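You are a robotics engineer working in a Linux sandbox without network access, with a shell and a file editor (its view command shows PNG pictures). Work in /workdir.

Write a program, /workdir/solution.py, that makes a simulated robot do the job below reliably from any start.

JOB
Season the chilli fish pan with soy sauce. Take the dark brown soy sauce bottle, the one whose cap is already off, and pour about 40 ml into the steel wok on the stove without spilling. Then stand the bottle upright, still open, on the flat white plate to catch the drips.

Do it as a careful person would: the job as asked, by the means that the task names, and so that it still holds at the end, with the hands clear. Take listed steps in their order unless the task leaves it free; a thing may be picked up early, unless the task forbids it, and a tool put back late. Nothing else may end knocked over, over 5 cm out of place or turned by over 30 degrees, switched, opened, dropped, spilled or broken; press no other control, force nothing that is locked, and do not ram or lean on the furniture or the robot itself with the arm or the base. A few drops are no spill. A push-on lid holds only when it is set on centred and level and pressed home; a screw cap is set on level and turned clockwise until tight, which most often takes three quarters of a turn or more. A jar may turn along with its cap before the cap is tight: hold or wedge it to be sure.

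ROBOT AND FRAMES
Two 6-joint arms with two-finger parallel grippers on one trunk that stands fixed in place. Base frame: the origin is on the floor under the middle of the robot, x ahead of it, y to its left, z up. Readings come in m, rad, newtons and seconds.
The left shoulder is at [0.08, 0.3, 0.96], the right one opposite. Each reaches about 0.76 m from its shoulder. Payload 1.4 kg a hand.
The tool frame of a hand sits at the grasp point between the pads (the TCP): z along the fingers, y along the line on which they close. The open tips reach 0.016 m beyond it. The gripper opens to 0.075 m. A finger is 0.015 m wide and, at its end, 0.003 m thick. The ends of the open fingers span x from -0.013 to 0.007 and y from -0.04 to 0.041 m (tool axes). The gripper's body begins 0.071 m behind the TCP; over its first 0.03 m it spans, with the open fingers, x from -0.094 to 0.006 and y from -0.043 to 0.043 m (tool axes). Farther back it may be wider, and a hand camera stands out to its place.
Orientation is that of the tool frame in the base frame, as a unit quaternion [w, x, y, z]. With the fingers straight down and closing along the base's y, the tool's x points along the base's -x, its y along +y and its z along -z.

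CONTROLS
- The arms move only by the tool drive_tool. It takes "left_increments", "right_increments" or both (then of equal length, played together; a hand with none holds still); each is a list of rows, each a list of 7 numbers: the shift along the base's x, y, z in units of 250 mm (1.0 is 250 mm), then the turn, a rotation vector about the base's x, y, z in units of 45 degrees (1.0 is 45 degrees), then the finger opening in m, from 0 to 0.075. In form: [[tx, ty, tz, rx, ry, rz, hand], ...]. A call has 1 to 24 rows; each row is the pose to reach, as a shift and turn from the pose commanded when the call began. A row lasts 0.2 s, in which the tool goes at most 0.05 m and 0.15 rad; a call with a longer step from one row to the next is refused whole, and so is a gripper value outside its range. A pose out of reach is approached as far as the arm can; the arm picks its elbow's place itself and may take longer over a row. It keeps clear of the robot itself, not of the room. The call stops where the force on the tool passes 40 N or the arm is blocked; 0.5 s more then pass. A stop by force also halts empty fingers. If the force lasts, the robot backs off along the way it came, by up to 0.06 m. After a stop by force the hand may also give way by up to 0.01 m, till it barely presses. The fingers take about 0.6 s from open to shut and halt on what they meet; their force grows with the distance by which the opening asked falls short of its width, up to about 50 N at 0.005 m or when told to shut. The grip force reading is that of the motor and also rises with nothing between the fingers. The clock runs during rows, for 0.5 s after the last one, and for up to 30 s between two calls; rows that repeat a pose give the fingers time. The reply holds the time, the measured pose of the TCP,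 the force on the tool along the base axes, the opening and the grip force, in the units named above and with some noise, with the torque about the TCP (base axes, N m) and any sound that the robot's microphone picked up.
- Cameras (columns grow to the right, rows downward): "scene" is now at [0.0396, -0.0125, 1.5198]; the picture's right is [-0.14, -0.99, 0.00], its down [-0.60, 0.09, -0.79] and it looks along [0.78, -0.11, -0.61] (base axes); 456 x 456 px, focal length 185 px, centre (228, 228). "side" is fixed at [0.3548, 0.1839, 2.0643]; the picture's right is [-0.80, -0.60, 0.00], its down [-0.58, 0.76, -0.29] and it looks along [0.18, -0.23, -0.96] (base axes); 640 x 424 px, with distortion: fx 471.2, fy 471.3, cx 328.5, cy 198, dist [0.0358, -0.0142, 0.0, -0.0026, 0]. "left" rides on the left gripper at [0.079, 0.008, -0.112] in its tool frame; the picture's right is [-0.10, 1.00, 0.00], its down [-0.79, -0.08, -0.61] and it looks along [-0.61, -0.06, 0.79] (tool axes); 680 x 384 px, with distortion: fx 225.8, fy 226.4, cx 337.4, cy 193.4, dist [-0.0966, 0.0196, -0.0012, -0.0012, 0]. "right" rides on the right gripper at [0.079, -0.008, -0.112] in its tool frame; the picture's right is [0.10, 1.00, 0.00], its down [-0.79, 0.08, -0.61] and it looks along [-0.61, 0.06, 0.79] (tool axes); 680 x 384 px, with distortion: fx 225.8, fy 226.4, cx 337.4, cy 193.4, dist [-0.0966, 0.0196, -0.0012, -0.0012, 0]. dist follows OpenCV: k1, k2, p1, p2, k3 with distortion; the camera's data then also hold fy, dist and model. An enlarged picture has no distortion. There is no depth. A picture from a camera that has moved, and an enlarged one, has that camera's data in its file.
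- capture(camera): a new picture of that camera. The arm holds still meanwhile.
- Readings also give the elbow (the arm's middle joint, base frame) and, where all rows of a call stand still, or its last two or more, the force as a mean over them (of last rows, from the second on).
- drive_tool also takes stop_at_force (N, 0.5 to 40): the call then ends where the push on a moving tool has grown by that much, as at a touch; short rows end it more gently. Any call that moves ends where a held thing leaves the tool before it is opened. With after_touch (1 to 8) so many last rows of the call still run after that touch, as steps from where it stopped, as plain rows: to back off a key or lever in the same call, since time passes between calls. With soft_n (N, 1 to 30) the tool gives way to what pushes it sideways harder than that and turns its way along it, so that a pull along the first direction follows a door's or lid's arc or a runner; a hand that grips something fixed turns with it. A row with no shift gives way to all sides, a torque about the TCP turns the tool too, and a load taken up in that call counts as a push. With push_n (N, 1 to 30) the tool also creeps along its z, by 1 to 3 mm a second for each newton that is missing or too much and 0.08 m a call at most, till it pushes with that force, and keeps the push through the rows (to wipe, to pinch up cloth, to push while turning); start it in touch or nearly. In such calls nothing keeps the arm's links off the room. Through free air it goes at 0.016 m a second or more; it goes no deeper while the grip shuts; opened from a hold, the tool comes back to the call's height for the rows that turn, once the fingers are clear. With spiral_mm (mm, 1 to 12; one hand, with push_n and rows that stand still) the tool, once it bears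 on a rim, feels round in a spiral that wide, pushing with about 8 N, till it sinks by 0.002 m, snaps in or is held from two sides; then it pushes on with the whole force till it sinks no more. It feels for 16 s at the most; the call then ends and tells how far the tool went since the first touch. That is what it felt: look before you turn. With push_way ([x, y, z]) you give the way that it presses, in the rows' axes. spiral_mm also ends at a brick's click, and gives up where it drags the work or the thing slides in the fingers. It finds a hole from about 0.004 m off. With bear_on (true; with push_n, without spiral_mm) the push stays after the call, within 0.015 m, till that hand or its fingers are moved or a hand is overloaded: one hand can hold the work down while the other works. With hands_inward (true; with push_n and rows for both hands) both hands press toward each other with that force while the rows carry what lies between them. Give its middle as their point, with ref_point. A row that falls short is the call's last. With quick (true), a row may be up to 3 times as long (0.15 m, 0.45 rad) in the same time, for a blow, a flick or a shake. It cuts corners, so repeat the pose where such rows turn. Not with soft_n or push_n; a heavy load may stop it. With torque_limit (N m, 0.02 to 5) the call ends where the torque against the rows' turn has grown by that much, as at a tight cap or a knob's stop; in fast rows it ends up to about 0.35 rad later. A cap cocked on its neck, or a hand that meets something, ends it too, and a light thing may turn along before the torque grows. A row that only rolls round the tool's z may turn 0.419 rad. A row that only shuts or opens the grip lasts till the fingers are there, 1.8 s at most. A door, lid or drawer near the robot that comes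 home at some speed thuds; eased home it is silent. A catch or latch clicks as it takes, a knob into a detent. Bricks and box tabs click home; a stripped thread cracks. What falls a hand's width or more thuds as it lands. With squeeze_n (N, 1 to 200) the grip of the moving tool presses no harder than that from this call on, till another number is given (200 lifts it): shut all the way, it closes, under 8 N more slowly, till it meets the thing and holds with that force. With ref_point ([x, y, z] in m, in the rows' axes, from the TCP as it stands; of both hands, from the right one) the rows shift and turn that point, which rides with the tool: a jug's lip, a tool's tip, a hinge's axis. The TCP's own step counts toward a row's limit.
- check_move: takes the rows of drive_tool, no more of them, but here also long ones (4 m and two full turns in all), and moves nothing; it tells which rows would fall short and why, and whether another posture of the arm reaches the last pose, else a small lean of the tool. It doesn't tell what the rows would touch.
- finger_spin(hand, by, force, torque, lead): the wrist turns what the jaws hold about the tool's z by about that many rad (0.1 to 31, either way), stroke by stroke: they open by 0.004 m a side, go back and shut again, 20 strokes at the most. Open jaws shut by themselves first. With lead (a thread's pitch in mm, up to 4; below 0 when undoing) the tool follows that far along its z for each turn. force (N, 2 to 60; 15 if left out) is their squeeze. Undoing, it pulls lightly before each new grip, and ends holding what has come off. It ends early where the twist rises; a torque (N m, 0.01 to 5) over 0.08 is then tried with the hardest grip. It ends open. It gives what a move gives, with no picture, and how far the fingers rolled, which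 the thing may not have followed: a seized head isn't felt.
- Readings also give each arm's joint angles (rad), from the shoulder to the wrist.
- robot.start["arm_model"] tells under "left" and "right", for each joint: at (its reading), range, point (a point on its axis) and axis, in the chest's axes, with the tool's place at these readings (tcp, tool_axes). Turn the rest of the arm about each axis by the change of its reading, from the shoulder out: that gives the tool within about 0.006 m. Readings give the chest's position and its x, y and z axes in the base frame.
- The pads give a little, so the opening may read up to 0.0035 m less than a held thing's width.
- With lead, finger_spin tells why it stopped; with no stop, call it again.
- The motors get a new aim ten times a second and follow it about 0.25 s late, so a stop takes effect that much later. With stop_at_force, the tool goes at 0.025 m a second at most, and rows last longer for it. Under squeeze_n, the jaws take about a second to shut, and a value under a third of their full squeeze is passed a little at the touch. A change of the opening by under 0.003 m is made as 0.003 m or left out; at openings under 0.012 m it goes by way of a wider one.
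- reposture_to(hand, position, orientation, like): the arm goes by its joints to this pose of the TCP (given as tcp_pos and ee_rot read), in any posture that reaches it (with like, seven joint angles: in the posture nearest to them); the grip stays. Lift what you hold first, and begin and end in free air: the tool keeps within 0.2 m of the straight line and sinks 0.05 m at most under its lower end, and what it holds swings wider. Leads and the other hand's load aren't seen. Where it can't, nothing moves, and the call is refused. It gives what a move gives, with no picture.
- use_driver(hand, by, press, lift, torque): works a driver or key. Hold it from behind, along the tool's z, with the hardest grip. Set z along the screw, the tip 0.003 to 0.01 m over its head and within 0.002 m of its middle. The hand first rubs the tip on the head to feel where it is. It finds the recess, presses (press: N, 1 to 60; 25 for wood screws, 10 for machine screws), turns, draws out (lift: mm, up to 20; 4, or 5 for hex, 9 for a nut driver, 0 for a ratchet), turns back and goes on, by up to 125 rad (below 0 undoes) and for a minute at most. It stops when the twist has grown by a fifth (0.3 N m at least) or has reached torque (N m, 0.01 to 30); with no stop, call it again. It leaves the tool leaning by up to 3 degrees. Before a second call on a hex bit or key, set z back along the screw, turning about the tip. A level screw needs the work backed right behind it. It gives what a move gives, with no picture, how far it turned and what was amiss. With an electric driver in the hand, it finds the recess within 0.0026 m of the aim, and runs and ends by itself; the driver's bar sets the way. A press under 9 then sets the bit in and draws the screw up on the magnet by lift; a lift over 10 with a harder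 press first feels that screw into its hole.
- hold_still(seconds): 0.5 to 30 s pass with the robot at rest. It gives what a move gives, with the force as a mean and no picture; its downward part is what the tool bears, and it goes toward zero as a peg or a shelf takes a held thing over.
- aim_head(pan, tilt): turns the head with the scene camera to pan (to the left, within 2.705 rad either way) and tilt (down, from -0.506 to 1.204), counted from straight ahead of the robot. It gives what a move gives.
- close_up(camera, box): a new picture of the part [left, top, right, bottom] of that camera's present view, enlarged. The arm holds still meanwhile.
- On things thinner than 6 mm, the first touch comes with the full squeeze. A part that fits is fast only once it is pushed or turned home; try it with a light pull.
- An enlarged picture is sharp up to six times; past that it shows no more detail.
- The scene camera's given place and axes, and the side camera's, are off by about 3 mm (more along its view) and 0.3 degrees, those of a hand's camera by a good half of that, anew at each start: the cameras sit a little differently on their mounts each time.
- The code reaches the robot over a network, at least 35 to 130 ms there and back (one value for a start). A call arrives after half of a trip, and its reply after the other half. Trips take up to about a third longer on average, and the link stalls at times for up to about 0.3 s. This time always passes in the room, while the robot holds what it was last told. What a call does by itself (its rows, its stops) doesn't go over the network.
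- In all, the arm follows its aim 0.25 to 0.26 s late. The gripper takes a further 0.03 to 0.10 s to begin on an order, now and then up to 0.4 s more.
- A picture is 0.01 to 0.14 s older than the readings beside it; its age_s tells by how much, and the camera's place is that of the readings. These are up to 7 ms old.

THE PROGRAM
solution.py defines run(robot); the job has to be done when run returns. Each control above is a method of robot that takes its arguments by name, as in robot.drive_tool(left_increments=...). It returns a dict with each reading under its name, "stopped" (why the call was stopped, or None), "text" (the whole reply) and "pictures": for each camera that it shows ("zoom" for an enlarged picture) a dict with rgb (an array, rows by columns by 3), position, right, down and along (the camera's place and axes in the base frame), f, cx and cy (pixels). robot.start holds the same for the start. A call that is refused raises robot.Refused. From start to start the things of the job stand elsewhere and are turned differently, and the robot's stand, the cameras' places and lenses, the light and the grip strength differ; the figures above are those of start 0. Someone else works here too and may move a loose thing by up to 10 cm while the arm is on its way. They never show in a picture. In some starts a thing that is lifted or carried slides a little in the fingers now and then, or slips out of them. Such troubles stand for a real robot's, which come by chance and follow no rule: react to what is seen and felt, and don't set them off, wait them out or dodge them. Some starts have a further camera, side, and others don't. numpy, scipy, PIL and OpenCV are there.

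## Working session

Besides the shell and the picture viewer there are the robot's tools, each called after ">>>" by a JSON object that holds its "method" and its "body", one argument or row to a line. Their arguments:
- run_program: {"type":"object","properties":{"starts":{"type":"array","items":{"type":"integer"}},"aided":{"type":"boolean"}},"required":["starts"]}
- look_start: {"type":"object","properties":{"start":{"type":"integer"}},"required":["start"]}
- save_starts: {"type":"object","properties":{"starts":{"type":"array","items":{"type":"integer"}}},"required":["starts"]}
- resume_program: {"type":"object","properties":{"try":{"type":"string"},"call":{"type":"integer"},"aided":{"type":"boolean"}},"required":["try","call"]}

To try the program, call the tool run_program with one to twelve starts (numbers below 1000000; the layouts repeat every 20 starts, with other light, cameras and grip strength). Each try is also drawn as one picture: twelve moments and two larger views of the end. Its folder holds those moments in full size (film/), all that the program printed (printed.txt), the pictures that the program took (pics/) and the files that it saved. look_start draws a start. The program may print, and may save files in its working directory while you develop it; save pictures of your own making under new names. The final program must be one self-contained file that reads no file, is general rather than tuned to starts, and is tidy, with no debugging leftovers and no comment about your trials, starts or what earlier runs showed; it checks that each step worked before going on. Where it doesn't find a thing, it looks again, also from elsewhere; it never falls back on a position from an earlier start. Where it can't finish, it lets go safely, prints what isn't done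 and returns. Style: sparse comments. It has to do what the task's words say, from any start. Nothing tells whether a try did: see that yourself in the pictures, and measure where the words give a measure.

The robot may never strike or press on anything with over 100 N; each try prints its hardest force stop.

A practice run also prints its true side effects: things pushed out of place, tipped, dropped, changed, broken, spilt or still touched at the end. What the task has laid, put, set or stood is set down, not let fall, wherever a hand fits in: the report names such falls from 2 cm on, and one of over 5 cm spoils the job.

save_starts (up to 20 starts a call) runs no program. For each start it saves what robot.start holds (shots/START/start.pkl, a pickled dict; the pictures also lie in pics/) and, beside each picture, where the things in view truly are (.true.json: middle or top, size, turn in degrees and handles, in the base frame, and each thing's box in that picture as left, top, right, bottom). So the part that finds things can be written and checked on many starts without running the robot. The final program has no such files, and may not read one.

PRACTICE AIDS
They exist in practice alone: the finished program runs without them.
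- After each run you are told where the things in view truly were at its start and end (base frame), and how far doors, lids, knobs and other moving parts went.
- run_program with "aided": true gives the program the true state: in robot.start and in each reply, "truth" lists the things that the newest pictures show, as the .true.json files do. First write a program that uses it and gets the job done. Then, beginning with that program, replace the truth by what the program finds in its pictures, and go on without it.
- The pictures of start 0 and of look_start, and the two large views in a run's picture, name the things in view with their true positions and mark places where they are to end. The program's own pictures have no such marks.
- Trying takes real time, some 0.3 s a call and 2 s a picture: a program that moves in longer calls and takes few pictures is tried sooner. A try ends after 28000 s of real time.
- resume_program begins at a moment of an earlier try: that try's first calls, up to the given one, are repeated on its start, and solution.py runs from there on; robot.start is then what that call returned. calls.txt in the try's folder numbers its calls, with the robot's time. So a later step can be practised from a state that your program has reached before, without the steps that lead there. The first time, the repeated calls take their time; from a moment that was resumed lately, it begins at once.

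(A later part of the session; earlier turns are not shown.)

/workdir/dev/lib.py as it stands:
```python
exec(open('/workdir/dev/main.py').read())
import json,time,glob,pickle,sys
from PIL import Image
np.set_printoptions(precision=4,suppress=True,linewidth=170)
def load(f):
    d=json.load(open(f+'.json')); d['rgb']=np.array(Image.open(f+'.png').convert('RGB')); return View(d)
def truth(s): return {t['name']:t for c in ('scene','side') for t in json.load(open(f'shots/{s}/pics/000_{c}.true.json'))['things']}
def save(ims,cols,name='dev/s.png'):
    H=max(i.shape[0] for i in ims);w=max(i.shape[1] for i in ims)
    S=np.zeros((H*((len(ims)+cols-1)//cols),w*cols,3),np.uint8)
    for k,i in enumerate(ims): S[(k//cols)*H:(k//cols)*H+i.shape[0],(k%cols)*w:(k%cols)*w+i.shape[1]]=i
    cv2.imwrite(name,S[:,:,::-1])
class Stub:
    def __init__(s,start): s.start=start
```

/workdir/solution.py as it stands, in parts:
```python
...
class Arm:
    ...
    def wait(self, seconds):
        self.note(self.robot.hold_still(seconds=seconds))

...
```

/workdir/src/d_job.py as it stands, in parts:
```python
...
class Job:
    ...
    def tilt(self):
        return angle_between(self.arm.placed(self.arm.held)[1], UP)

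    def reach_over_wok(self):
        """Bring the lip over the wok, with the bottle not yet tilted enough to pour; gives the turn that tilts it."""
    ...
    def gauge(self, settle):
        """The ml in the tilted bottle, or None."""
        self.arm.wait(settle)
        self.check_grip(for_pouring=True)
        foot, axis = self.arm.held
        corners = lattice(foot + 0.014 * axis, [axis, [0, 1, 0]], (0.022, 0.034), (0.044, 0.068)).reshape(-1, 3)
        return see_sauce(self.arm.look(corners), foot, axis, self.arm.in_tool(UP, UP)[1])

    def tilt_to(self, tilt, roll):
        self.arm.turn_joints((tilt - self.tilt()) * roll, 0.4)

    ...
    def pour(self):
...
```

View /workdir/dev/s.png

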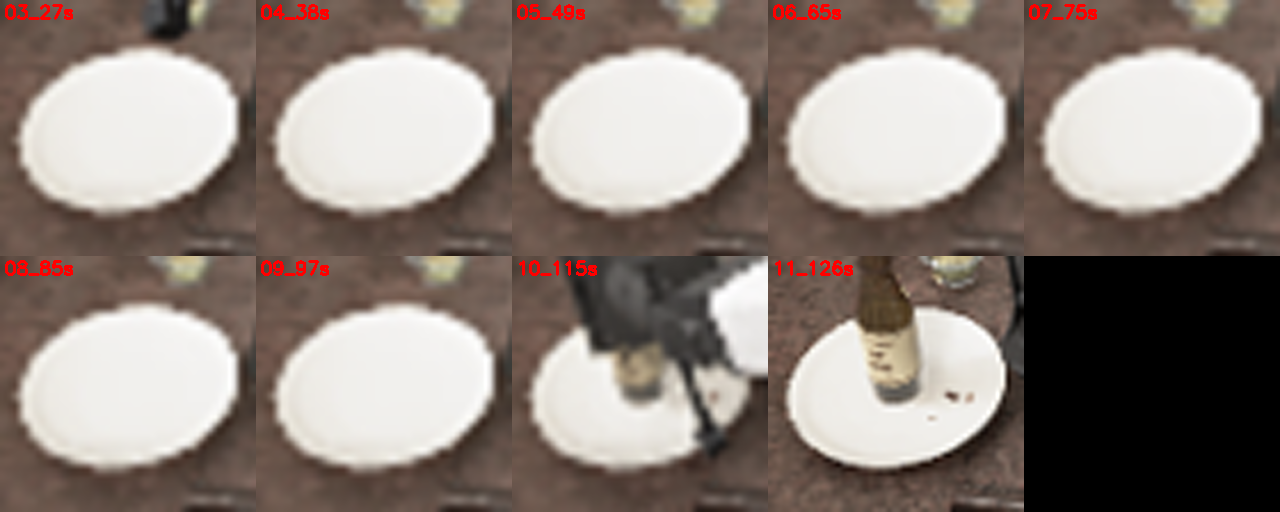

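```bash
cd /workdir; md5sum solution.py; wc -l solution.py src/*.py; cat src/d_job.py
```

```text
45632cb8bd30625f37bde0aa32e59c71  solution.py
 1074 solution.py
  160 src/a_base.py
  226 src/b_see.py
  351 src/c_arm.py
  337 src/d_job.py
 2148 total
# ---------------------------------------------------------------- the job

class Job:
    def __init__(self, robot):
        self.robot, self.eyes = robot, Eyes(robot)
        self.arm = self.bottle = self.plate = self.wok = None
        self.full, self.poured, self.on_plate = None, 0.0, False

    def run(self):
        self.survey()
        for _ in range(8):
            try:
                self.pick_up()
                if self.poured < ENOUGH_ML:
                    self.pour()
                self.stand_on_plate()
            except Slipped:
                print("The bottle slid in the fingers; taking it anew.")
                self.put_back()
            self.bottle = self.find(self.eyes.bottle, self.bottle, "the bottle standing")
            self.plate = self.find(self.eyes.plate, self.plate, "the plate")
            self.on_plate = self.lies_on_plate(self.bottle)
            if self.on_plate and self.poured >= ENOUGH_ML:
                return
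        raise Failed("the bottle doesn't stay in the fingers")

    def find(self, finder, near, name):
        """Look for a thing; if it doesn't show, swing the raised arm aside and look again."""
        found = finder(near)
        for swing in (0.3, -0.3) if self.arm else ():
            if found is None:
                change = swing * np.eye(6)[0]
                if self.wok is None or self.wok.clearance(self.arm.balls(self.arm.q + change)).min() > 0.03:
                    self.arm.turn_joints(change, 0.6)
                    found = finder(near)
                    self.arm.turn_joints(-change, 0.6)
        if found is None:
            raise Failed(f"I can't find {name}")
        return found

    def survey(self):
        arms = [Arm(self.robot, side) for side in ("left", "right")]
        self.bottle, self.plate, wok = self.eyes.bottle(), self.eyes.plate(), self.eyes.wok(thorough=False)
        if self.bottle is None or self.plate is None:
            for arm in arms:
                self.park(arm)
            self.bottle = self.find(self.eyes.bottle, self.bottle, "the bottle")
            self.plate = self.find(self.eyes.plate, self.plate, "the plate")
        goals = [(self.bottle, 0.0), (self.plate, 0.0)] + ([] if wok is None else [(wok, 0.15)])
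        arm = self.arm = min(arms, key=lambda arm: max(norm((p - arm.points[0])[:2]) - short for p, short in goals))
        self.park(arm)
        # Swung across the chest, the arm hides nothing of the stove.
        arm.turn_joints(arm.ik(*park_pose(arm, -1.1 * np.sign(arm.points[0, 1]), 0.32)) - arm.q)
        wok = self.find(self.eyes.wok, wok, "the wok")
        self.wok = Wok(wok, self.find(self.eyes.skimmer, wok, "the skimmer"))

    @staticmethod
    def park(arm):
        arm.line(*park_pose(arm, arm.azimuth(arm.fk(arm.q)[0])))

    def back_off(self):
        """Draw the open fingers back from the bottle, and raise them."""
        p, R = self.arm.fk(self.arm.q)[0], side_grip(self.arm.heading())
        back = next((p - d * R[:, 2] for d in (STAND_OFF, 0.05) if self.arm.ik(p - d * R[:, 2], R) is not None), p)
        self.arm.line(back, R, 0.6)
        self.rise()

    def rise(self):
        p = self.arm.fk(self.arm.q)[0]
        self.arm.line(*self.arm.in_reach(at_height(p, max(p[2], PARK_Z)), side_grip(self.arm.heading())))

    def let_go(self):
        arm = self.arm
        arm.held = None
        arm.fingers(OPEN)
        if arm.placed(GRIP)[1][2] > 0.9:
            self.back_off()
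            self.park(arm)
        else:
            arm.follow(plan_route(arm, arm.ik(*park_pose(arm, arm.azimuth(self.bottle))), self.wok), 0.6)

    def sight_bottle(self, expected):
        """The bottle as the hand's camera sees it, in tool axes, or None."""
        view = self.arm.look()
        *pose, share = fit_bottle(view, *expected, 0.1)
        if share > 0.75:
            return pose
        return find_bottle(view, *expected, (0.035, 0.042, 0.045), (0.005, 0.0035, 0.0013), (-0.1, -0.033, 0.033, 0.1))

    def pick_up(self):
        arm = self.arm
        for _ in range(6):
            azimuth = best_azimuth(arm, GRIP, self.bottle, self.wok)
            if not self.come_over(azimuth):
                continue
            try:
                held = self.close_in(azimuth) and self.grasp()
            except Blocked:
                held = None
                self.rise()
            if held:
                arm.take(held)
                self.on_plate = False
                return arm.line(*carry_pose(arm, held, arm.placed(held)[0], azimuth, -UP), 0.5)
            self.back_off()
            self.bottle = self.find(self.eyes.bottle, self.bottle, "the bottle")
        raise Failed("I can't get hold of the bottle")

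    def come_over(self, azimuth):
        """Bring the hand above the place from which it closes in; tells whether the bottle has stayed put."""
        p, R = upright_pose(GRIP, self.bottle, azimuth)
        before, over = self.bottle, p - STAND_OFF * R[:, 2]
        self.arm.line(*self.arm.in_reach(at_height(over, PARK_Z), R))
        self.bottle = self.find(self.eyes.bottle, before, "the bottle")
        if norm(self.bottle - before) < 0.015:
            self.arm.line(at_height(over, OVER_Z), R)
            seen = self.eyes.bottle(self.bottle, thorough=False)
            if seen is None:
                self.rise()
                seen = self.find(self.eyes.bottle, self.bottle, "the bottle")
            self.bottle = seen
        return norm(self.bottle - before) < 0.015

    def grasp(self):
        """Shut the fingers; gives the bottle as it sits in them, or opens them again."""
        self.arm.fingers(0.0)
        if 0.045 < self.arm.gap < 0.056 and (held := self.sight_bottle(GRIP)):
            return held
        self.arm.fingers(OPEN)

    def close_in(self, azimuth):
        """Bring the open fingers round the bottle, steering by the hand's camera."""
        arm, foot = self.arm, self.bottle
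        if norm((foot - self.plate)[:2]) < PLATE_R:
            self.bottle = at_height(foot, PLATE_FLOOR)
        for stand_off, tolerance in ((STAND_OFF, 0.015), (0.04, 0.008), (0.0, 0.004)):
            for _ in range(3):
                p, R = upright_pose(GRIP, foot, azimuth)
                arm.line(p - stand_off * R[:, 2], R, 0.6)
                seen = self.sight_bottle(arm.in_tool(foot, UP))
                if seen is None or norm((arm.placed(seen)[0] - self.bottle)[:2]) > 0.03:
                    return False
                arm.learn(seen, self.bottle)
                foot = arm.placed(seen)[0]
                error = seen[0] + GRIP_H * (seen[1] - GRIP[1]) - GRIP[0] - [0, 0, stand_off]
                if norm(error * [0.6, 1, 0.6]) < tolerance:
                    break
        return norm(error * [0.6, 1, 0.6]) < 0.009

    def check_grip(self, for_pouring=False):
        """Follow the bottle if it has slid in the fingers; tells how far it went."""
        old, moved = self.arm.held, 0.0
        if new := self.sight_bottle(old):
            # The pads fix the bottle between them, so only a slide in their plane is taken over.
            foot, axis = (np.array([n[0], o[1], n[2]]) for n, o in zip(new, old))
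            moved = max(norm(foot - old[0] + height * (axis - old[1])) for height in (0, BOTTLE_H))
            if moved > 0.002:
                self.arm.held = foot, unit(axis)
        foot, axis = self.arm.held
        if for_pouring and (-foot @ axis > GRIP_H + 0.018 or angle_between(axis, GRIP[1]) > 0.25):
            raise Slipped
        return moved

    def tilt(self):
        return angle_between(self.arm.placed(self.arm.held)[1], UP)

    def reach_over_wok(self):
        """Bring the lip over the wok, with the bottle not yet tilted enough to pour; gives the turn that tilts it."""
        arm = self.arm
        self.check_grip(for_pouring=True)
        for _ in range(3):
            q, roll = plan_pour(arm, self.wok)
            goal = q - 0.3 * roll
            arm.follow(plan_route(arm, goal, self.wok), 0.6)
            arm.settle_at(goal)
            seen = self.eyes.wok(self.wok.centre, thorough=False)
            wok_moved = seen is not None and norm(seen - self.wok.centre) > 0.015
            if wok_moved:
                self.wok = Wok(seen, self.wok.skimmer_way)
            if self.check_grip(for_pouring=True) < 0.008 and not wok_moved:
                break
        return roll

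    def gauge(self, settle):
        """The ml in the tilted bottle, or None."""
        self.arm.wait(settle)
        self.check_grip(for_pouring=True)
        foot, axis = self.arm.held
        corners = lattice(foot + 0.014 * axis, [axis, [0, 1, 0]], (0.022, 0.034), (0.044, 0.068)).reshape(-1, 3)
        return see_sauce(self.arm.look(corners), foot, axis, self.arm.in_tool(UP, UP)[1])

    def tilt_to(self, tilt, roll):
        self.arm.turn_joints((tilt - self.tilt()) * roll, 0.4)

    def gauge_below_brim(self, ml, margins, roll):
        """The ml in the bottle, taken at several tilts that let nothing out; the guess given counts as one reading."""
        readings = [ml]
        for margin in np.radians(margins):
            self.tilt_to(brim_tilt(np.median(readings)) - margin, roll)
            if (reading := self.gauge(1.2)) is not None:
                readings.append(reading)
        return np.median(readings)

    def pour(self):
        roll = self.reach_over_wok()
        before, ml = None, self.gauge(0.8)
        while self.tilt() < np.radians(79) and (None in (before, ml) or abs(ml - before) > 10):
            self.tilt_to(self.tilt() + np.radians(2.5), roll)
            before, ml = ml, self.gauge(0.8)
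        if ml is None:
            raise Failed("I can't see the sauce's level")
        ml = self.gauge_below_brim(ml, (5, 4, 3, 2), roll)
        self.full = self.full or ml
        self.poured = self.full - ml
        for _ in range(3):
            if self.poured >= ENOUGH_ML + 0.5 or ml < 5:
                break
            try:
                ml = self.trickle(ml, roll)
            finally:
                self.arm.turn_joints(-0.06 * roll, 0.4)
            ml = self.gauge_below_brim(ml, (3, 4, 5, 4), roll)
            self.poured = self.full - ml
        print(f"Poured {self.poured:.0f} of {self.full:.0f} ml.")
        if self.poured < ENOUGH_ML:
            raise Failed("too little sauce came out")

    def trickle(self, ml, roll):
        """Tilt on in small steps, watching the level, till the dose has run out; gives the ml left."""
        limit, flow, lags = brim_tilt(self.full - DOSE_ML) + np.radians(3), 0.0, [np.radians(1.5)]
        self.tilt_to(brim_tilt(ml), roll)
        for _ in range(50):
            left = DOSE_ML - self.poured
            if left < 2.5 + flow / 2:
                break
            step = flow < np.clip(left / 5, 1.0, 4.0) and self.tilt() < limit
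            if step:
                self.arm.turn_joints(np.radians(np.clip(left / 20, 0.3, 0.8)) * roll, 0.1)
            reading = self.gauge(0.8 if step else 0.6)
            if reading is not None and -10 < ml - reading < 20:
                lags.append(self.tilt() - brim_tilt(reading))
            else:
                reading = min(ml, brim_ml(self.tilt() - np.median(lags[-5:])))
            flow, ml = max(ml - reading, 0.0), reading
            self.poured = self.full - ml
        return ml

    def hover(self, foot):
        """Carry the bottle upright to above a place; gives the hand's heading there."""
        self.check_grip()
        azimuth = best_azimuth(self.arm, self.arm.held, foot, self.wok)
        q = self.arm.ik(*carry_pose(self.arm, self.arm.held, foot, azimuth))
        if q is None:
            raise Failed(f"the arm doesn't reach {np.round(foot, 2)}")
        self.arm.follow(plan_route(self.arm, q, self.wok), 0.6)
        self.check_grip()
        return azimuth

    def stand_on_plate(self):
        arm = self.arm
        for _ in range(4):
            middle = at_height(self.plate, PLATE_FLOOR)
            azimuth = self.hover(middle)
            self.plate = self.find(self.eyes.plate, self.plate, "the plate")
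            if norm((self.plate - middle)[:2]) > 0.02:
                continue
            p, R = upright_pose(arm.held, middle + 0.035 * UP, azimuth)
            short = arm.in_reach(p, R)[0] - p
            if norm(short) > FLAT_R - BOTTLE_R:
                raise Failed("the plate is out of reach")
            arm.line(p + short, R, 0.5)
            if (seen := self.eyes.plate(self.plate, thorough=False)) is not None:
                self.plate = seen
            if norm((self.plate - middle)[:2]) < 0.02:
                return self.set_down(middle + short, azimuth)
            arm.line(*carry_pose(arm, arm.held, middle, azimuth), 0.5)
        raise Failed("the plate doesn't stay in its place")

    def set_down(self, spot, azimuth):
        """Lower the bottle till the hand stops following, then let go and draw back."""
        arm, stalls = self.arm, 0
        self.check_grip()
        if arm.placed(arm.held)[0][2] > spot[2] + 0.015:
            arm.line(*upright_pose(arm.held, spot + 0.015 * UP, azimuth), 0.3)
        for _ in range(30):
            height = arm.placed(arm.held)[0][2]
            arm.line(*upright_pose(arm.held, at_height(spot, height - 0.003), azimuth))
            lower = arm.placed(arm.held)[0][2]
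            stalls = stalls + 1 if height - lower < 0.001 else 0
            if stalls >= (3 if lower < spot[2] + 0.01 else 5) or lower < spot[2] - 0.02:
                break
        self.bottle, self.on_plate = spot, self.lies_on_plate(spot)
        self.let_go()

    def put_back(self, plate_will_do=True):
        """Stand the bottle, however it hangs, where it came from or on the plate, and clear the hand."""
        arm = self.arm
        while arm.held:
            try:
                foot = arm.placed(arm.held)[0]
                if norm((foot - self.bottle)[:2]) < 0.03:
                    self.set_down(at_height(foot, self.bottle[2]), arm.heading())
                elif plate_will_do and (self.poured >= ENOUGH_ML or self.plate_covers(self.bottle)):
                    self.stand_on_plate()
                else:
                    self.set_down(self.bottle, self.hover(self.bottle))
            except Slipped:
                continue
        if arm.opening < OPEN:
            self.let_go()

    def lies_on_plate(self, spot):
        return norm((spot - self.plate)[:2]) < FLAT_R - BOTTLE_R + 0.01

    def plate_covers(self, spot):
        self.plate = self.find(self.eyes.plate, self.plate, "the plate")
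        return norm((self.plate - spot)[:2]) < PLATE_R + 0.04

    def give_up(self):
        """Leave the bottle standing and the hand clear."""
        for plate_will_do in (True, False) if self.arm else ():
            try:
                self.put_back(plate_will_do)
                return self.rise()
            except (Failed, self.robot.Refused) as trouble:
                print(f"Trouble in standing the bottle down: {trouble}.")


def run(robot):
    job = Job(robot)
    try:
        job.run()
        print("Done: the bottle stands open on the plate.")
    except (Failed, robot.Refused) as trouble:
        job.give_up()
        print(f"Not done: {trouble}. Poured {job.poured:.0f} of {DOSE_ML:.0f} ml;",
              "the bottle is on the plate." if job.on_plate else "the bottle is not on the plate.")
```

```bash
cd /workdir; cat src/a_base.py src/c_arm.py; cat dev/build.sh; cat dev/t28.py
```

```text
"""Pour about 40 ml of soy sauce into the wok, then stand the open bottle on the white plate."""
import cv2
import numpy as np
from scipy.ndimage import gaussian_filter1d, grey_opening, maximum_filter, maximum_filter1d
from scipy.optimize import brentq, least_squares
from scipy.spatial.transform import Rotation

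UP = np.array([0.0, 0.0, 1.0])
DOSE_ML, ENOUGH_ML = 40.0, 36.0

# Sizes and heights of the things, in m; heights on the bottle count from its foot.
COUNTER = 0.91
PLATE_R, FLAT_R, PLATE_TOP, PLATE_FLOOR = 0.1, 0.068, 0.929, 0.916
WOK_R, WOK_RIM = 0.149, 1.116
HANDLES_R, HANDLES_TOP = 0.2, 1.131
BOTTLE_R, BOTTLE_H, MOUTH_R = 0.026, 0.168, 0.0116
STRIPES = np.array([0.031, 0.0895])
BORE = ([0.003, 0.095, 0.103, 0.118, 0.133, 0.145, BOTTLE_H],
        [0.023, 0.023, 0.0221, 0.0179, 0.0137, MOUTH_R, MOUTH_R])
SAUCE_R, SAUCE_FLOOR = 0.0218, 0.0048

GRIP_H, GRIP_PITCH, STAND_OFF = 0.075, np.radians(21), 0.085
OPEN, PARK_R, PARK_Z, OVER_Z, CARRY_Z = 0.075, 0.25, 1.17, 1.115, 1.05

# Balls (x, y, z, radius) that outline the hand, its camera and the wrist, in tool axes.
HAND = np.array(
    [[x, y, z, 0.003] for x in (-0.094, -0.044, 0.006) for y in (-0.043, 0.043) for z in (-0.071, -0.11)]
    + [[x, y, z, 0.003] for x, z in ((-0.003, 0.014), (-0.05, -0.03), (0.006, -0.03)) for y in (-0.04, 0.04)]
    + [[0.079, 0, -0.117, 0.02], [0.03, 0, -0.125, 0.012], [-0.1, 0, -0.1, 0.018],
       [-0.044, 0, -0.135, 0.036], [-0.044, 0, -0.17, 0.042]])


class Failed(Exception):
    """The job can't go on."""


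class Blocked(Failed):
    """The arm has met something."""


class Slipped(Exception):
    """The bottle has slid too far in the fingers, or out of them."""


# ---------------------------------------------------------------- geometry

def norm(v):
    return np.linalg.norm(v, axis=-1)


def unit(v):
    v = np.asarray(v, float)
    return v / norm(v)[..., None]


def rot(v):
    return Rotation.from_rotvec(v).as_matrix()


def rotvec(R):
    return Rotation.from_matrix(R).as_rotvec()


def heading(angle):
    return np.stack([np.cos(angle), np.sin(angle), np.zeros_like(angle)], -1)


def at_height(p, z):
    return np.array([p[0], p[1], z])


def angle_between(a, b):
    return np.arccos(np.clip(a @ b, -1, 1))


def segment_distance(points, a, b):
    t = np.clip((points - a) @ (b - a) / ((b - a) @ (b - a)), 0, 1)
    return norm(points - a - t[..., None] * (b - a))


def along_sight(view, point, z):
    """The point at height z that the camera sees in line with this one."""
    return view.pos + (point - view.pos) * (z - view.pos[2]) / (point[2] - view.pos[2])


def side_grip(azimuth):
    """Tool axes for taking an upright bottle from the side."""
    z = heading(azimuth) * np.cos(GRIP_PITCH) - UP * np.sin(GRIP_PITCH)
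    y = np.cross(UP, heading(azimuth))
    return np.column_stack([np.cross(y, z), y, z])


# The bottle's foot and axis in tool axes, as it is meant to sit in the hand.
GRIP = side_grip(0.0).T @ [-0.003, 0.0, -GRIP_H], side_grip(0.0).T @ UP


# ---------------------------------------------------------------- pictures

class View:
    """A picture with its camera."""

    def __init__(self, picture):
        self.img = np.asarray(picture["rgb"], np.float32)
        self.size = np.array(self.img.shape[1::-1])
        self.pos = np.array(picture["position"], float)
        self.axes = Rotation.from_matrix(np.column_stack([picture[k] for k in ("right", "down", "along")])).as_matrix()
        self.f = np.array([picture["f"], picture.get("fy", picture["f"])])
        self.c = np.array([picture["cx"], picture["cy"]]) - 0.5
        self.dist = picture.get("dist")

    def project(self, points):
        d = (np.asarray(points) - self.pos) @ self.axes
        n = d[..., :2] / np.maximum(d[..., 2:], 1e-3)
        if self.dist is not None:
            k1, k2, p1, p2, k3 = self.dist
            x, y = n[..., 0], n[..., 1]
            r2 = np.minimum(x * x + y * y, 4.0)
            k = 1 + r2 * (k1 + r2 * (k2 + r2 * k3))
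            n = np.stack([x * k + 2 * p1 * x * y + p2 * (r2 + 2 * x * x),
                          y * k + 2 * p2 * x * y + p1 * (r2 + 2 * y * y)], -1)
        return n * self.f + self.c

    def rays(self, uv):
        n = (uv - self.c) / self.f
        if self.dist is not None:
            n = cv2.undistortPoints(n[:, None], np.eye(3), np.asarray(self.dist, float))[:, 0]
        return unit(np.c_[n, np.ones(len(n))] @ self.axes.T)

    def inside(self, uv, margin=1):
        return ((uv > margin) & (uv < self.size - 1 - margin)).all(-1)

    def log_gray(self, blur=0.0):
        gray = self.img.mean(2)
        return np.log((cv2.GaussianBlur(gray, (0, 0), blur) if blur else gray) + 8)


def sample(img, uv):
    n = uv.size // 2
    grid = np.zeros((-(-n // 1000) * 1000, 2), np.float32)
    grid[:n] = uv.reshape(-1, 2)
    out = cv2.remap(img, grid.reshape(-1, 1000, 2), None, cv2.INTER_LINEAR, borderMode=cv2.BORDER_REPLICATE)
    return out.reshape((-1,) + img.shape[2:])[:n].reshape(uv.shape[:-1] + img.shape[2:])


def lattice(centre, directions, spans, steps):
    ticks = [np.arange(-span, span + 1e-6, step) for span, step in zip(spans, steps)]
    return centre + np.stack(np.meshgrid(*ticks, indexing="ij"), -1) @ np.array(directions)


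def workspace(z, step):
    return lattice([0.52, 0.0, z], np.eye(3)[:2], (0.38, 0.85), (step, step))


def peaks(grid, score, size, count):
    """The best local maxima, as (score, point)."""
    found = np.flatnonzero(score == maximum_filter(score, size))
    found = found[np.argsort(-score.ravel()[found])[:count]]
    return list(zip(score.ravel()[found], grid.reshape(-1, 3)[found]))


# ---------------------------------------------------------------- looking round

class Eyes:
    """Finds things with the head's camera, and with the side camera where there is one."""

    def __init__(self, robot):
        self.robot = robot
        self.pan = robot.start["head pan, tilt"][0]
        self.views = {c: View(p) for c, p in robot.start["pictures"].items() if c in ("scene", "side")}

    def outlooks(self, thorough):
        yield "scene"
        if thorough:
            if "side" in self.views:
                yield "side"
            for turn in (0.5, -0.5, 0.0):
                self.robot.aim_head(pan=self.pan + turn, tilt=0.75)
                yield "scene"

    def zoom(self, camera, points):
        view = self.views[camera]
        uv = view.project(points)
        half = np.clip(np.ptp(uv, axis=0).max() / 2, view.size.min() / 12, view.size.min() / 2)
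        middle = np.clip((uv.min(0) + uv.max(0)) / 2, half, view.size - half)
        box = [int(round(v)) for v in (*(middle - half), *(middle + half))]
        return View(self.robot.close_up(camera=camera, box=box)["pictures"]["zoom"])

    def search(self, guesses, confirm, near, thorough):
        if near is not None and (found := confirm("scene", near)) is not None:
            return found
        for camera in self.outlooks(thorough):
            self.views[camera] = View(self.robot.capture(camera=camera)["pictures"][camera])
            for guess in guesses(self.views[camera]):
                if (near is None or norm(guess - near) < 0.25) and (found := confirm(camera, guess)) is not None:
                    return found
        return None

    def bottle(self, near=None, thorough=True):
        """Foot of the standing bottle."""
        def confirm(camera, guess):
            view = self.zoom(camera, guess[None] + 0.06 * UP)
            found = find_bottle(view, guess, UP, (0.11, 0.11, 0), (0.001, 0.002, 1), lean=0.005)
            if found and abs(found[0][2] - COUNTER) < 0.03 and found[1][2] > 0.99:
                return along_sight(view, found[0], guess[2])

        return self.search(bottle_guesses, confirm, near, thorough)

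    def plate(self, near=None, thorough=True):
        """Middle of the plate's rim."""
        def confirm(camera, guess):
            view = self.zoom(camera, guess + (PLATE_R + 0.1) * ring(8))
            centre, share = fit_disc(view, guess, PLATE_R, 0.11)
            inner, outer = (sample(view.log_gray(2), view.project(centre + k * PLATE_R * ring(40))) for k in (0.6, 1.2))
            if share > 0.35 and np.mean(inner - outer > 0.5) > 0.35:
                return centre

        return self.search(lambda view: disc_guesses(view, PLATE_R, PLATE_TOP), confirm, near, thorough)

    def wok(self, near=None, thorough=True):
        """Middle of the wok's rim."""
        def confirm(camera, guess):
            centre, share = fit_disc(self.zoom(camera, guess + 0.25 * ring(8)), guess, WOK_R, 0.08)
            if share > 0.4:
                return centre

        return self.search(lambda view: disc_guesses(view, WOK_R, WOK_RIM), confirm, near, thorough)

    def skimmer(self, wok):
        """The way that the skimmer in the wok points."""
        def confirm(camera, centre):
            return find_skimmer(self.zoom(camera, centre + 0.25 * ring(8)), centre)

        return self.search(lambda view: [wok], confirm, wok, True)


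class Wok:
    def __init__(self, centre, skimmer_way):
        self.centre, self.skimmer_way = centre, skimmer_way
        self.skimmer = skimmer_points(centre, skimmer_way, [-0.03, 0.26])

    def clearance(self, balls):
        """Room between each ball and the wok with its stove, the skimmer or the counter."""
        points = balls[:, :3]
        out, above = norm(points[:, :2] - self.centre[:2]) - HANDLES_R, points[:, 2] - HANDLES_TOP
        room = np.where((out > 0) & (above > 0), np.hypot(out, above), np.maximum(out, above))
        room = np.minimum(room, segment_distance(points, *self.skimmer) - 0.025)
        return np.minimum(room, points[:, 2] - COUNTER) - balls[:, 3]


# ---------------------------------------------------------------- arm

class Arm:
    """One arm. Its q and its poses are the true ones: the readings plus offsets learnt by sight."""

    def __init__(self, robot, side):
        self.robot, self.side = robot, side
        start = robot.start
        model, chest, origin = start["arm_model"][side], np.array(start["chest axes"]).T, start["chest position"]
        self.used = np.flatnonzero(norm(np.array(model["axis"])) > 0.5)
        self.zero = np.array(model["at"])[self.used]
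        self.low, self.high = np.array(model["range"])[self.used].T
        self.points = np.array(model["point"])[self.used] @ chest.T + origin
        self.axes = unit(np.array(model["axis"])[self.used] @ chest.T)
        self.tcp = chest @ model["tcp"] + origin
        self.tool = Rotation.from_matrix(chest @ np.array(model["tool_axes"]).T).as_matrix()
        self.offset, self.shift, self.sightings = np.zeros(6), np.zeros(3), []
        self.opening, self.held, self.least_gap = OPEN, None, 0.0
        self.note(start)
        (p, R), self.camera = self.fk(self.read)[:2], View(start["pictures"][side])
        self.camera.pos, self.camera.axes = R.T @ (self.camera.pos - p), R.T @ self.camera.axes

    @property
    def q(self):
        return self.read + self.offset

    def fk(self, q):
        """TCP, tool axes, and each joint's point and axis."""
        R, shift, points, axes = np.eye(3), self.shift, [], []
        for point, axis, turn in zip(self.points, self.axes, rot(self.axes * (q - self.zero)[:, None])):
            points.append(R @ point + shift)
            axes.append(R @ axis)
            shift, R = shift + R @ (point - turn @ point), R @ turn
        return R @ self.tcp + shift, R @ self.tool, np.array(points), np.array(axes)

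    def ik(self, p, R):
        q = self.posture(p)
        for _ in range(60):
            p0, R0, points, axes = self.fk(q)
            error = np.r_[p - p0, 0.25 * rotvec(R @ R0.T)]
            if norm(error) < 2e-4:
                return q
            J = np.vstack([np.cross(axes, p0 - points).T, 0.25 * axes.T])
            step = np.linalg.solve(J.T @ J + 1e-4 * np.eye(6), J.T @ error)
            q = np.clip(q + step * min(1, 0.4 / np.abs(step).max()), self.low + self.offset, self.high + self.offset)
        return None

    def in_reach(self, p, R, way=None):
        """The pose, drawn toward the shoulder (or along the way given) till it is well within reach."""
        way = -heading(self.azimuth(p)) if way is None else way
        shifts = (d for d in np.arange(0, 0.125, 0.01) if self.ik(p + (d - 0.015) * way, R) is not None)
        return p + next(shifts, 0.0) * way, R

    def azimuth(self, p):
        return np.arctan2(p[1] - self.points[0, 1], p[0] - self.points[0, 0])

    def heading(self):
        x, y, _ = self.fk(self.q)[1][:, 2]
        return np.arctan2(y, x)

    def posture(self, p):
        """A posture that points toward p, elbow up."""
        return np.array([self.azimuth(p) * self.axes[0, 2], 0.2, 1.7, 0.0, np.pi / 2, 0.0])

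    def placed(self, bottle, q=None):
        """A bottle's foot and axis from tool axes into the base frame."""
        p, R = self.fk(self.q if q is None else q)[:2]
        return p + R @ bottle[0], R @ bottle[1]

    def in_tool(self, foot, axis):
        p, R = self.fk(self.q)[:2]
        return R.T @ (foot - p), R.T @ axis

    def balls(self, q):
        p, R, points, _ = self.fk(q)
        forearm = np.c_[np.linspace(points[2], points[3], 7), np.full(7, 0.04)]
        parts = [np.c_[p + HAND[:, :3] @ R.T, HAND[:, 3]], forearm]
        if self.held:
            middles = self.held[0] + np.outer([0.012, 0.05, 0.1, 0.155], self.held[1])
            parts.append(np.c_[p + middles @ R.T, [0.028, 0.026, 0.026, 0.017]])
        return np.vstack(parts)

    def learn(self, seen, foot):
        """Fit the offsets so that the bottle seen from the hand stands upright at this foot."""
        self.sightings = self.sightings[-2:] + [(self.read, seen, foot)]

        def misfit(x):
            parts = [x[:6] / np.radians([1.5, 0.9, 3, 6, 3, 9]), x[6:] / 0.03]
            for read, bottle, place in self.sightings:
                f, a = self.placed(bottle, read + x[:6])
                parts += [(f - self.shift + x[6:] - place) / [0.012, 0.012, 0.008], a[:2] / 0.05]
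            return np.concatenate(parts)

        x = least_squares(misfit, np.r_[self.offset, self.shift], loss="cauchy", x_scale=0.01).x
        self.offset, self.shift = x[:6], x[6:]

    def look(self, around=None):
        """A picture from the hand, enlarged round some points if given; all in tool axes."""
        if around is None:
            view = View(self.robot.capture(camera=self.side)["pictures"][self.side])
        else:
            uv = np.clip(self.camera.project(around), 0, self.camera.size)
            box = [int(v) for v in (*uv.min(0), *uv.max(0))]
            view = View(self.robot.close_up(camera=self.side, box=box)["pictures"]["zoom"])
        view.pos, view.axes = self.camera.pos, self.camera.axes
        return view

    def note(self, reply):
        self.read = np.array(reply[self.side + "_joint angles"])[self.used]
        self.gap = reply[self.side + "_finger_gap"]
        stopped = reply.get("stopped") or ""
        if self.held and (self.gap < self.least_gap or "left the tool" in stopped):
            # The gap tells how far up the shoulder or neck the fingers now are.
            height = np.interp(self.gap, [0.023, 0.029, 0.038, 0.047, 0.048], [0.155, 0.133, 0.118, 0.103, GRIP_H])
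            foot, axis = self.held
            self.held = (foot - (height + foot @ axis) * axis, axis) if self.gap > 0.015 else None
            self.least_gap = self.gap - 0.004
            raise Slipped
        if stopped:
            raise Blocked(f"the arm was stopped ({stopped})")

    def take(self, bottle):
        self.held, self.least_gap = bottle, self.gap - 0.003

    def wait(self, seconds):
        self.note(self.robot.hold_still(seconds=seconds))

    def drive(self, poses, **options):
        """Drive through poses as they are to read."""
        p0, R0 = self.fk(self.read)[:2]
        for first in range(0, len(poses), 24):
            part = poses[first:first + 24]
            rows = [np.r_[(p - p0) / 0.25, rotvec(R @ R0.T) / (np.pi / 4), self.opening].tolist() for p, R in part]
            self.note(self.robot.drive_tool(**{self.side + "_increments": rows}, **options))
            p0, R0 = part[-1]

    def sweep(self, pose_at, pace, joint_step=0.0):
        """Drive along pose_at(0..1), easing in and out."""
        marks = [pose_at(t) for t in np.linspace(0, 1, 21)]
        need = max(max(norm(p - p0) / 0.04, norm(rotvec(R @ R0.T)) / 0.12, joint_step / 0.12)
                   for (p0, R0), (p, R) in zip(marks, marks[1:]))
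        count = max(1, int(np.ceil(20 * need * 1.5 / pace)))
        t = np.arange(1, count + 1) / count
        self.drive([pose_at(s) for s in t * t * (3 - 2 * t)])

    def follow(self, path, pace=1.0):
        """Follow path(0..1) in joint space."""
        steps = np.diff([path(t) for t in np.linspace(0, 1, 21)], axis=0)
        self.sweep(lambda t: self.fk(path(t) - self.offset)[:2], pace, np.abs(steps).max())

    def turn_joints(self, change, pace=1.0):
        q = self.q
        self.follow(lambda t: q + t * change, pace)

    def settle_at(self, goal):
        """Let the soft joints come to rest, and edge them toward the goal; the hand may stay a little high."""
        for _ in range(4):
            self.wait(0.8)
            error = self.fk(goal)[0] - self.fk(self.q)[0]
            if norm(error[:2]) < 0.008 and -0.02 < error[2] < 0.007:
                return
            self.turn_joints(0.6 * (goal - self.q), 0.15)

    def line(self, p, R, pace=1.0):
        q = self.ik(p, R)
        if q is None:
            raise Failed(f"the {self.side} arm doesn't reach {np.round(p, 2)}")
        (p0, R0), (p1, R1) = self.fk(self.read)[:2], self.fk(q - self.offset)[:2]
        self.sweep(lambda t: (p0 + t * (p1 - p0), rot(t * rotvec(R1 @ R0.T)) @ R0), pace)

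    def fingers(self, opening):
        self.opening = opening
        self.drive([self.fk(self.read)[:2]] * 5)


# ---------------------------------------------------------------- planning

def park_pose(arm, azimuth, radius=PARK_R):
    return at_height(arm.points[0] + radius * heading(azimuth), PARK_Z), side_grip(azimuth)


def upright_pose(bottle, foot, azimuth):
    """The tool's pose that has the bottle (given in tool axes) standing at the foot."""
    R = side_grip(azimuth) @ rot(np.cross(bottle[1], GRIP[1]))
    return foot - R @ bottle[0], R


def carry_pose(arm, bottle, foot, azimuth, way=None):
    return arm.in_reach(*upright_pose(bottle, at_height(foot, CARRY_Z), azimuth), way)


def best_azimuth(arm, bottle, foot, wok):
    """The hand's heading at a standing place that keeps it clear of the stove on its way in and out."""
    def worth(turn):
        azimuth, room = arm.azimuth(foot) + turn, 0.04
        p, R = upright_pose(bottle, foot, azimuth)
        for pose in ((p, R), (p - STAND_OFF * R[:, 2], R), carry_pose(arm, bottle, foot, azimuth)):
            q = arm.ik(*pose)
            if q is None:
                return -1.0
            room = min(room, wok.clearance(arm.balls(q) + [0, 0, 0.03, 0]).min())
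        return room - 0.02 * abs(turn)

    return arm.azimuth(foot) + max((0.0, -0.2, 0.2, -0.4, 0.4), key=worth)


def plan_pour(arm, wok):
    """Joint angles with the bottle nearly level and its lip over the wok, and the wrist's turn that tilts it on."""
    hand_side = np.sign(arm.azimuth(arm.fk(arm.q)[0]) - arm.azimuth(wok.centre))
    roll = hand_side * np.sign(arm.axes[5] @ arm.tool[:, 2]) * np.eye(6)[5]
    front = unit(UP - arm.held[1][2] * arm.held[1])
    head, across = at_height(wok.skimmer[0], WOK_RIM), unit(np.cross(UP, wok.skimmer[1] - wok.skimmer[0]))
    across *= np.sign(across @ (arm.fk(arm.q)[0] - wok.centre))

    def cost(q):
        foot, axis = arm.placed(arm.held, q)
        lip = foot + BOTTLE_H * axis
        landing = at_height(lip + 0.01 * axis, WOK_RIM)
        off = norm(landing - wok.centre)
        to_skimmer = min((landing - head) @ across - 0.008, norm(landing - head) - 0.05)
        room = np.concatenate([wok.clearance(arm.balls(q + turn * roll)) - margin
                               for turn, margin in ((-0.3, 0.032), (0.0, 0.025), (0.12, 0.025))])
        return np.r_[200 * (axis[2] - 0.07), 25 * ((arm.fk(q)[1] @ front)[2] + 0.07), 20 * (lip[2] - 1.18),
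                     8 * off, 100 * max(0, off - 0.08), 60 * max(0, 0.025 - to_skimmer),
                     5 * max(0, 0.95 - q[2]), 40 * max(0, 0.61 - q[2]), 0.4 * (q[4] - np.pi / 2),
                     150 * np.minimum(0, room), 10 * np.maximum(0, np.r_[arm.low + 0.25 - q, q - arm.high + 0.25])]

    starts = [arm.posture(wok.centre) + 1.5 * roll + [0, 0.2, -0.3, 0, yaw, 0] for yaw in (-0.4, 0.4)]
    q = min((least_squares(cost, q, max_nfev=40) for q in starts), key=lambda fit: fit.cost).x
    foot, axis = arm.placed(arm.held, q)
    if norm((foot + BOTTLE_H * axis - wok.centre)[:2]) > WOK_R - 0.018 or wok.clearance(arm.balls(q)).min() < 0.008:
        raise Failed("the arm doesn't reach over the wok")
    return q, roll


def plan_route(arm, goal, wok):
    """A curve in joint space that keeps clear of the wok and tilts the bottle no further than at its ends."""
    start, steps = arm.q, np.linspace(0, 1, 14)[1:-1, None]

    def curve(knots, t):
        return (1 - t) ** 3 * start + 3 * t * (1 - t) * ((1 - t) * knots[:6] + t * knots[6:]) + t ** 3 * goal

    def room(q):
        return wok.clearance(arm.balls(q))

    def tilt(q):
        return angle_between(arm.placed(arm.held or GRIP, q)[1], UP)

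    need = np.minimum(0.045, np.minimum(room(start) + 0.08 * steps, room(goal) + 0.08 * (1 - steps)))
    most, straight = max(tilt(start), tilt(goal)), np.r_[2 * start + goal, start + 2 * goal] / 3

    def cost(knots):
        path = curve(knots, steps)
        return np.r_[knots - straight, 100 * np.maximum(0, need - [room(q) for q in path]).ravel(),
                     [10 * max(0, tilt(q) - most) for q in path],
                     10 * np.maximum(0, min(0.8, start[2], goal[2]) - path[:, 2]),
                     10 * np.maximum(0, np.r_[arm.low + 0.1 - path, path - arm.high + 0.1]).ravel()]

    knots = least_squares(cost, straight, max_nfev=15).x
    return lambda t: curve(knots, t)


cd /workdir; cat src/a_base.py src/b_see.py src/c_arm.py src/d_job.py > dev/main.py
if [ "$1" = final ]; then cp dev/main.py solution.py; else cat dev/main.py dev/wrap.py $1 > solution.py; fi
exec(open('dev/lib.py').read())
ims=[]
for d in sorted(glob.glob('runs/%s*'%sys.argv[1])):
    fs=sorted(glob.glob(d+'/pics/*zoom.png'))
    im=cv2.resize(np.array(Image.open(fs[-1]).convert('RGB')),(270,270),interpolation=cv2.INTER_AREA)
    cv2.putText(im,d.split('start')[1],(4,18),0,0.6,(255,255,0),2); ims.append(im)
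save(ims,5)
```

```bash
cd /workdir; ls runs | tail -30; ls runs/016_*106* ; tail -60 runs/016_*106*/calls.txt | cut -c1-200
```

```text
009_start18
009_start19
009_start20
009_start5
010_start21
010_start27
010_start29
010_start32
011_start22
011_start36
012_start26
013_start37
013_start40
013_start46
013_start47
013_start56
014_start40
014_start42
014_start60
015_start9
016_start100
016_start101
016_start102
016_start103
016_start104
016_start105
016_start106
016_start107
016_start108
016_start109
calls.txt
film
film.png
pics
printed.txt
solution.py
101 76.7 s capture
102 76.8 s close_up
103 78.0 s hold_still
104 78.0 s capture
105 78.1 s close_up
106 79.3 s hold_still
107 79.4 s capture
108 79.5 s close_up
109 80.2 s drive_tool
110 81.6 s hold_still
111 81.7 s capture
112 81.8 s close_up
113 83.0 s hold_still
114 83.0 s capture
115 83.2 s close_up
116 83.9 s drive_tool
117 85.3 s hold_still
118 85.4 s capture
119 85.5 s close_up
120 86.5 s drive_tool
121 87.5 s drive_tool
122 89.2 s hold_still
123 89.3 s capture
124 89.4 s close_up
125 90.2 s drive_tool
126 91.9 s hold_still
127 92.0 s capture
128 92.1 s close_up
129 92.9 s drive_tool
130 94.6 s hold_still
131 94.7 s capture
132 94.8 s close_up
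133 95.6 s drive_tool
134 97.3 s hold_still
135 97.4 s capture
136 97.5 s close_up
137 97.6 s capture
138 103.4 s drive_tool
139 106.7 s drive_tool
140 106.8 s capture
141 106.9 s close_up
142 109.3 s drive_tool
143 109.4 s close_up
144 109.5 s capture
145 110.7 s drive_tool
146 111.5 s drive_tool
147 112.2 s drive_tool
148 113.0 s drive_tool
149 113.8 s drive_tool
150 114.5 s drive_tool
151 115.3 s drive_tool
152 116.1 s drive_tool
153 116.8 s drive_tool
154 117.6 s drive_tool
155 119.8 s drive_tool
156 121.6 s drive_tool
157 123.5 s drive_tool
158 125.4 s drive_tool
159 125.5 s close_up
160 125.7 s close_up
```

```bash
cd /workdir; cp solution.py dev/solution_v16.py; python - <<'EOF'
import re
p='src/d_job.py'
s=open(p).read()
old=s[s.index("    def pour(self):"):s.index("        before, ml = None, self.gauge(0.8)")]
new='''    def pour(self):
        roll = self.reach_over_wok()
        carrying_tilt = self.tilt()
        try:
            self.dose(roll)
        finally:
            if self.arm.held:
                self.tilt_to(carrying_tilt, roll)
                self.arm.wait(2.0)

    def dose(self, roll):
'''
s=s.replace(old,new)
open(p,'w').write(s)
EOF
sed -n '/def pour/,/def trickle/p' src/d_job.py; sed -n '/def brim_ml/,$p' src/b_see.py | head -40; cat runs/016_start106/printed.txt
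```

```text
    def pour(self):
        roll = self.reach_over_wok()
        carrying_tilt = self.tilt()
        try:
            self.dose(roll)
        finally:
            if self.arm.held:
                self.tilt_to(carrying_tilt, roll)
                self.arm.wait(2.0)

    def dose(self, roll):
        before, ml = None, self.gauge(0.8)
        while self.tilt() < np.radians(79) and (None in (before, ml) or abs(ml - before) > 10):
            self.tilt_to(self.tilt() + np.radians(2.5), roll)
            before, ml = ml, self.gauge(0.8)
        if ml is None:
            raise Failed("I can't see the sauce's level")
        ml = self.gauge_below_brim(ml, (5, 4, 3, 2), roll)
        self.full = self.full or ml
        self.poured = self.full - ml
        for _ in range(3):
            if self.poured >= ENOUGH_ML + 0.5 or ml < 5:
                break
            try:
                ml = self.trickle(ml, roll)
            finally:
                self.arm.turn_joints(-0.06 * roll, 0.4)
            ml = self.gauge_below_brim(ml, (3, 4, 5, 4), roll)
            self.poured = self.full - ml
        print(f"Poured {self.poured:.0f} of {self.full:.0f} ml.")
        if self.poured < ENOUGH_ML:
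            raise Failed("too little sauce came out")

    def trickle(self, ml, roll):
def brim_ml(tilt):
    """What the bottle holds at this tilt with the sauce at its lip."""
    return sauce_ml(BOTTLE_H * np.cos(tilt) - MOUTH_R * np.sin(tilt), tilt)


def brim_tilt(ml):
    return brentq(lambda tilt: brim_ml(tilt) - np.clip(ml, 2, 180), 0.5, 2.2)


def see_sauce(view, foot, axis, up):
    """The ml in the tilted bottle, from the outline of the sauce's surface below the label; None if unclear."""
    tilt, top = angle_between(axis, up), unit(up - (up @ axis) * axis)
    near = np.cross(axis, top) * np.sign(np.cross(axis, top) @ (view.pos - foot))
    levels = np.arange(-0.0205, 0.0205, 0.0001) * np.sin(tilt) + 0.015 * np.cos(tilt)
    soft = cv2.GaussianBlur(view.img, (0, 0), 0.8)

    def strip(heights, across):
        y = (levels[:, None] - heights * np.cos(tilt)) / np.sin(tilt)
        depth = np.sqrt(np.maximum(SAUCE_R ** 2 - y * y, 0))
        uv = view.project(foot + heights[:, None] * axis + y[..., None] * top + (depth * across)[..., None] * near)
        rgb = sample(soft, uv)
        light = np.log(rgb[..., 0] + 8)
        glare = maximum_filter1d((light - grey_opening(light, (17, 1)) > 0.3) & (rgb.min(-1) > 190), 5, axis=0)
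        return light, rgb[..., 0] - rgb[..., 2], ~glare & view.inside(uv) & (depth > 0.006)

    def rise(light, warmth, usable):
        both = usable[8:] & usable[:-8]
        step = np.clip(light[8:] - light[:-8], -0.3, 1.2) + np.clip((warmth[8:] - warmth[:-8]) / brown, -0.3, 1.0)
        return gaussian_filter1d((step * both).sum(1) / np.maximum(both.sum(1), 15), 2)

    # Empty glass is bright and brown; the sauce is dark, and grey where it mirrors the room.
    front = strip(np.linspace(0.006, 0.025, 40), 1.0)
    back = strip(np.r_[np.full(25, SAUCE_FLOOR), np.linspace(0.006, 0.014, 15)],
                 np.r_[np.linspace(0.6, -0.9, 25), -np.ones(15)])
    cold, warm = np.percentile(front[1], [10, 95])
    brown = max(warm - cold, 20)
    glass_below = np.cumsum((front[1] > cold + 0.6 * brown).mean(1) > 0.5)[4:-4]
    from_above = np.clip(((view.pos - foot) @ up - levels[4:-4]) / 0.01, 0, 1)
    behind = from_above * rise(0.3 * back[0], *back[1:])
    score = rise(*front) + 1.2 * maximum_filter1d(behind, 41) + 0.3 * behind
Poured 42 of 108 ml.
Done: the bottle stands open on the plate.
```

```bash
cd /workdir; sh dev/build.sh final; python -c "import ast;ast.parse(open('solution.py').read())"; md5sum solution.py
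```

```text
69cb69a29a1110c97d66b6c5e0b13cf0  solution.py
```

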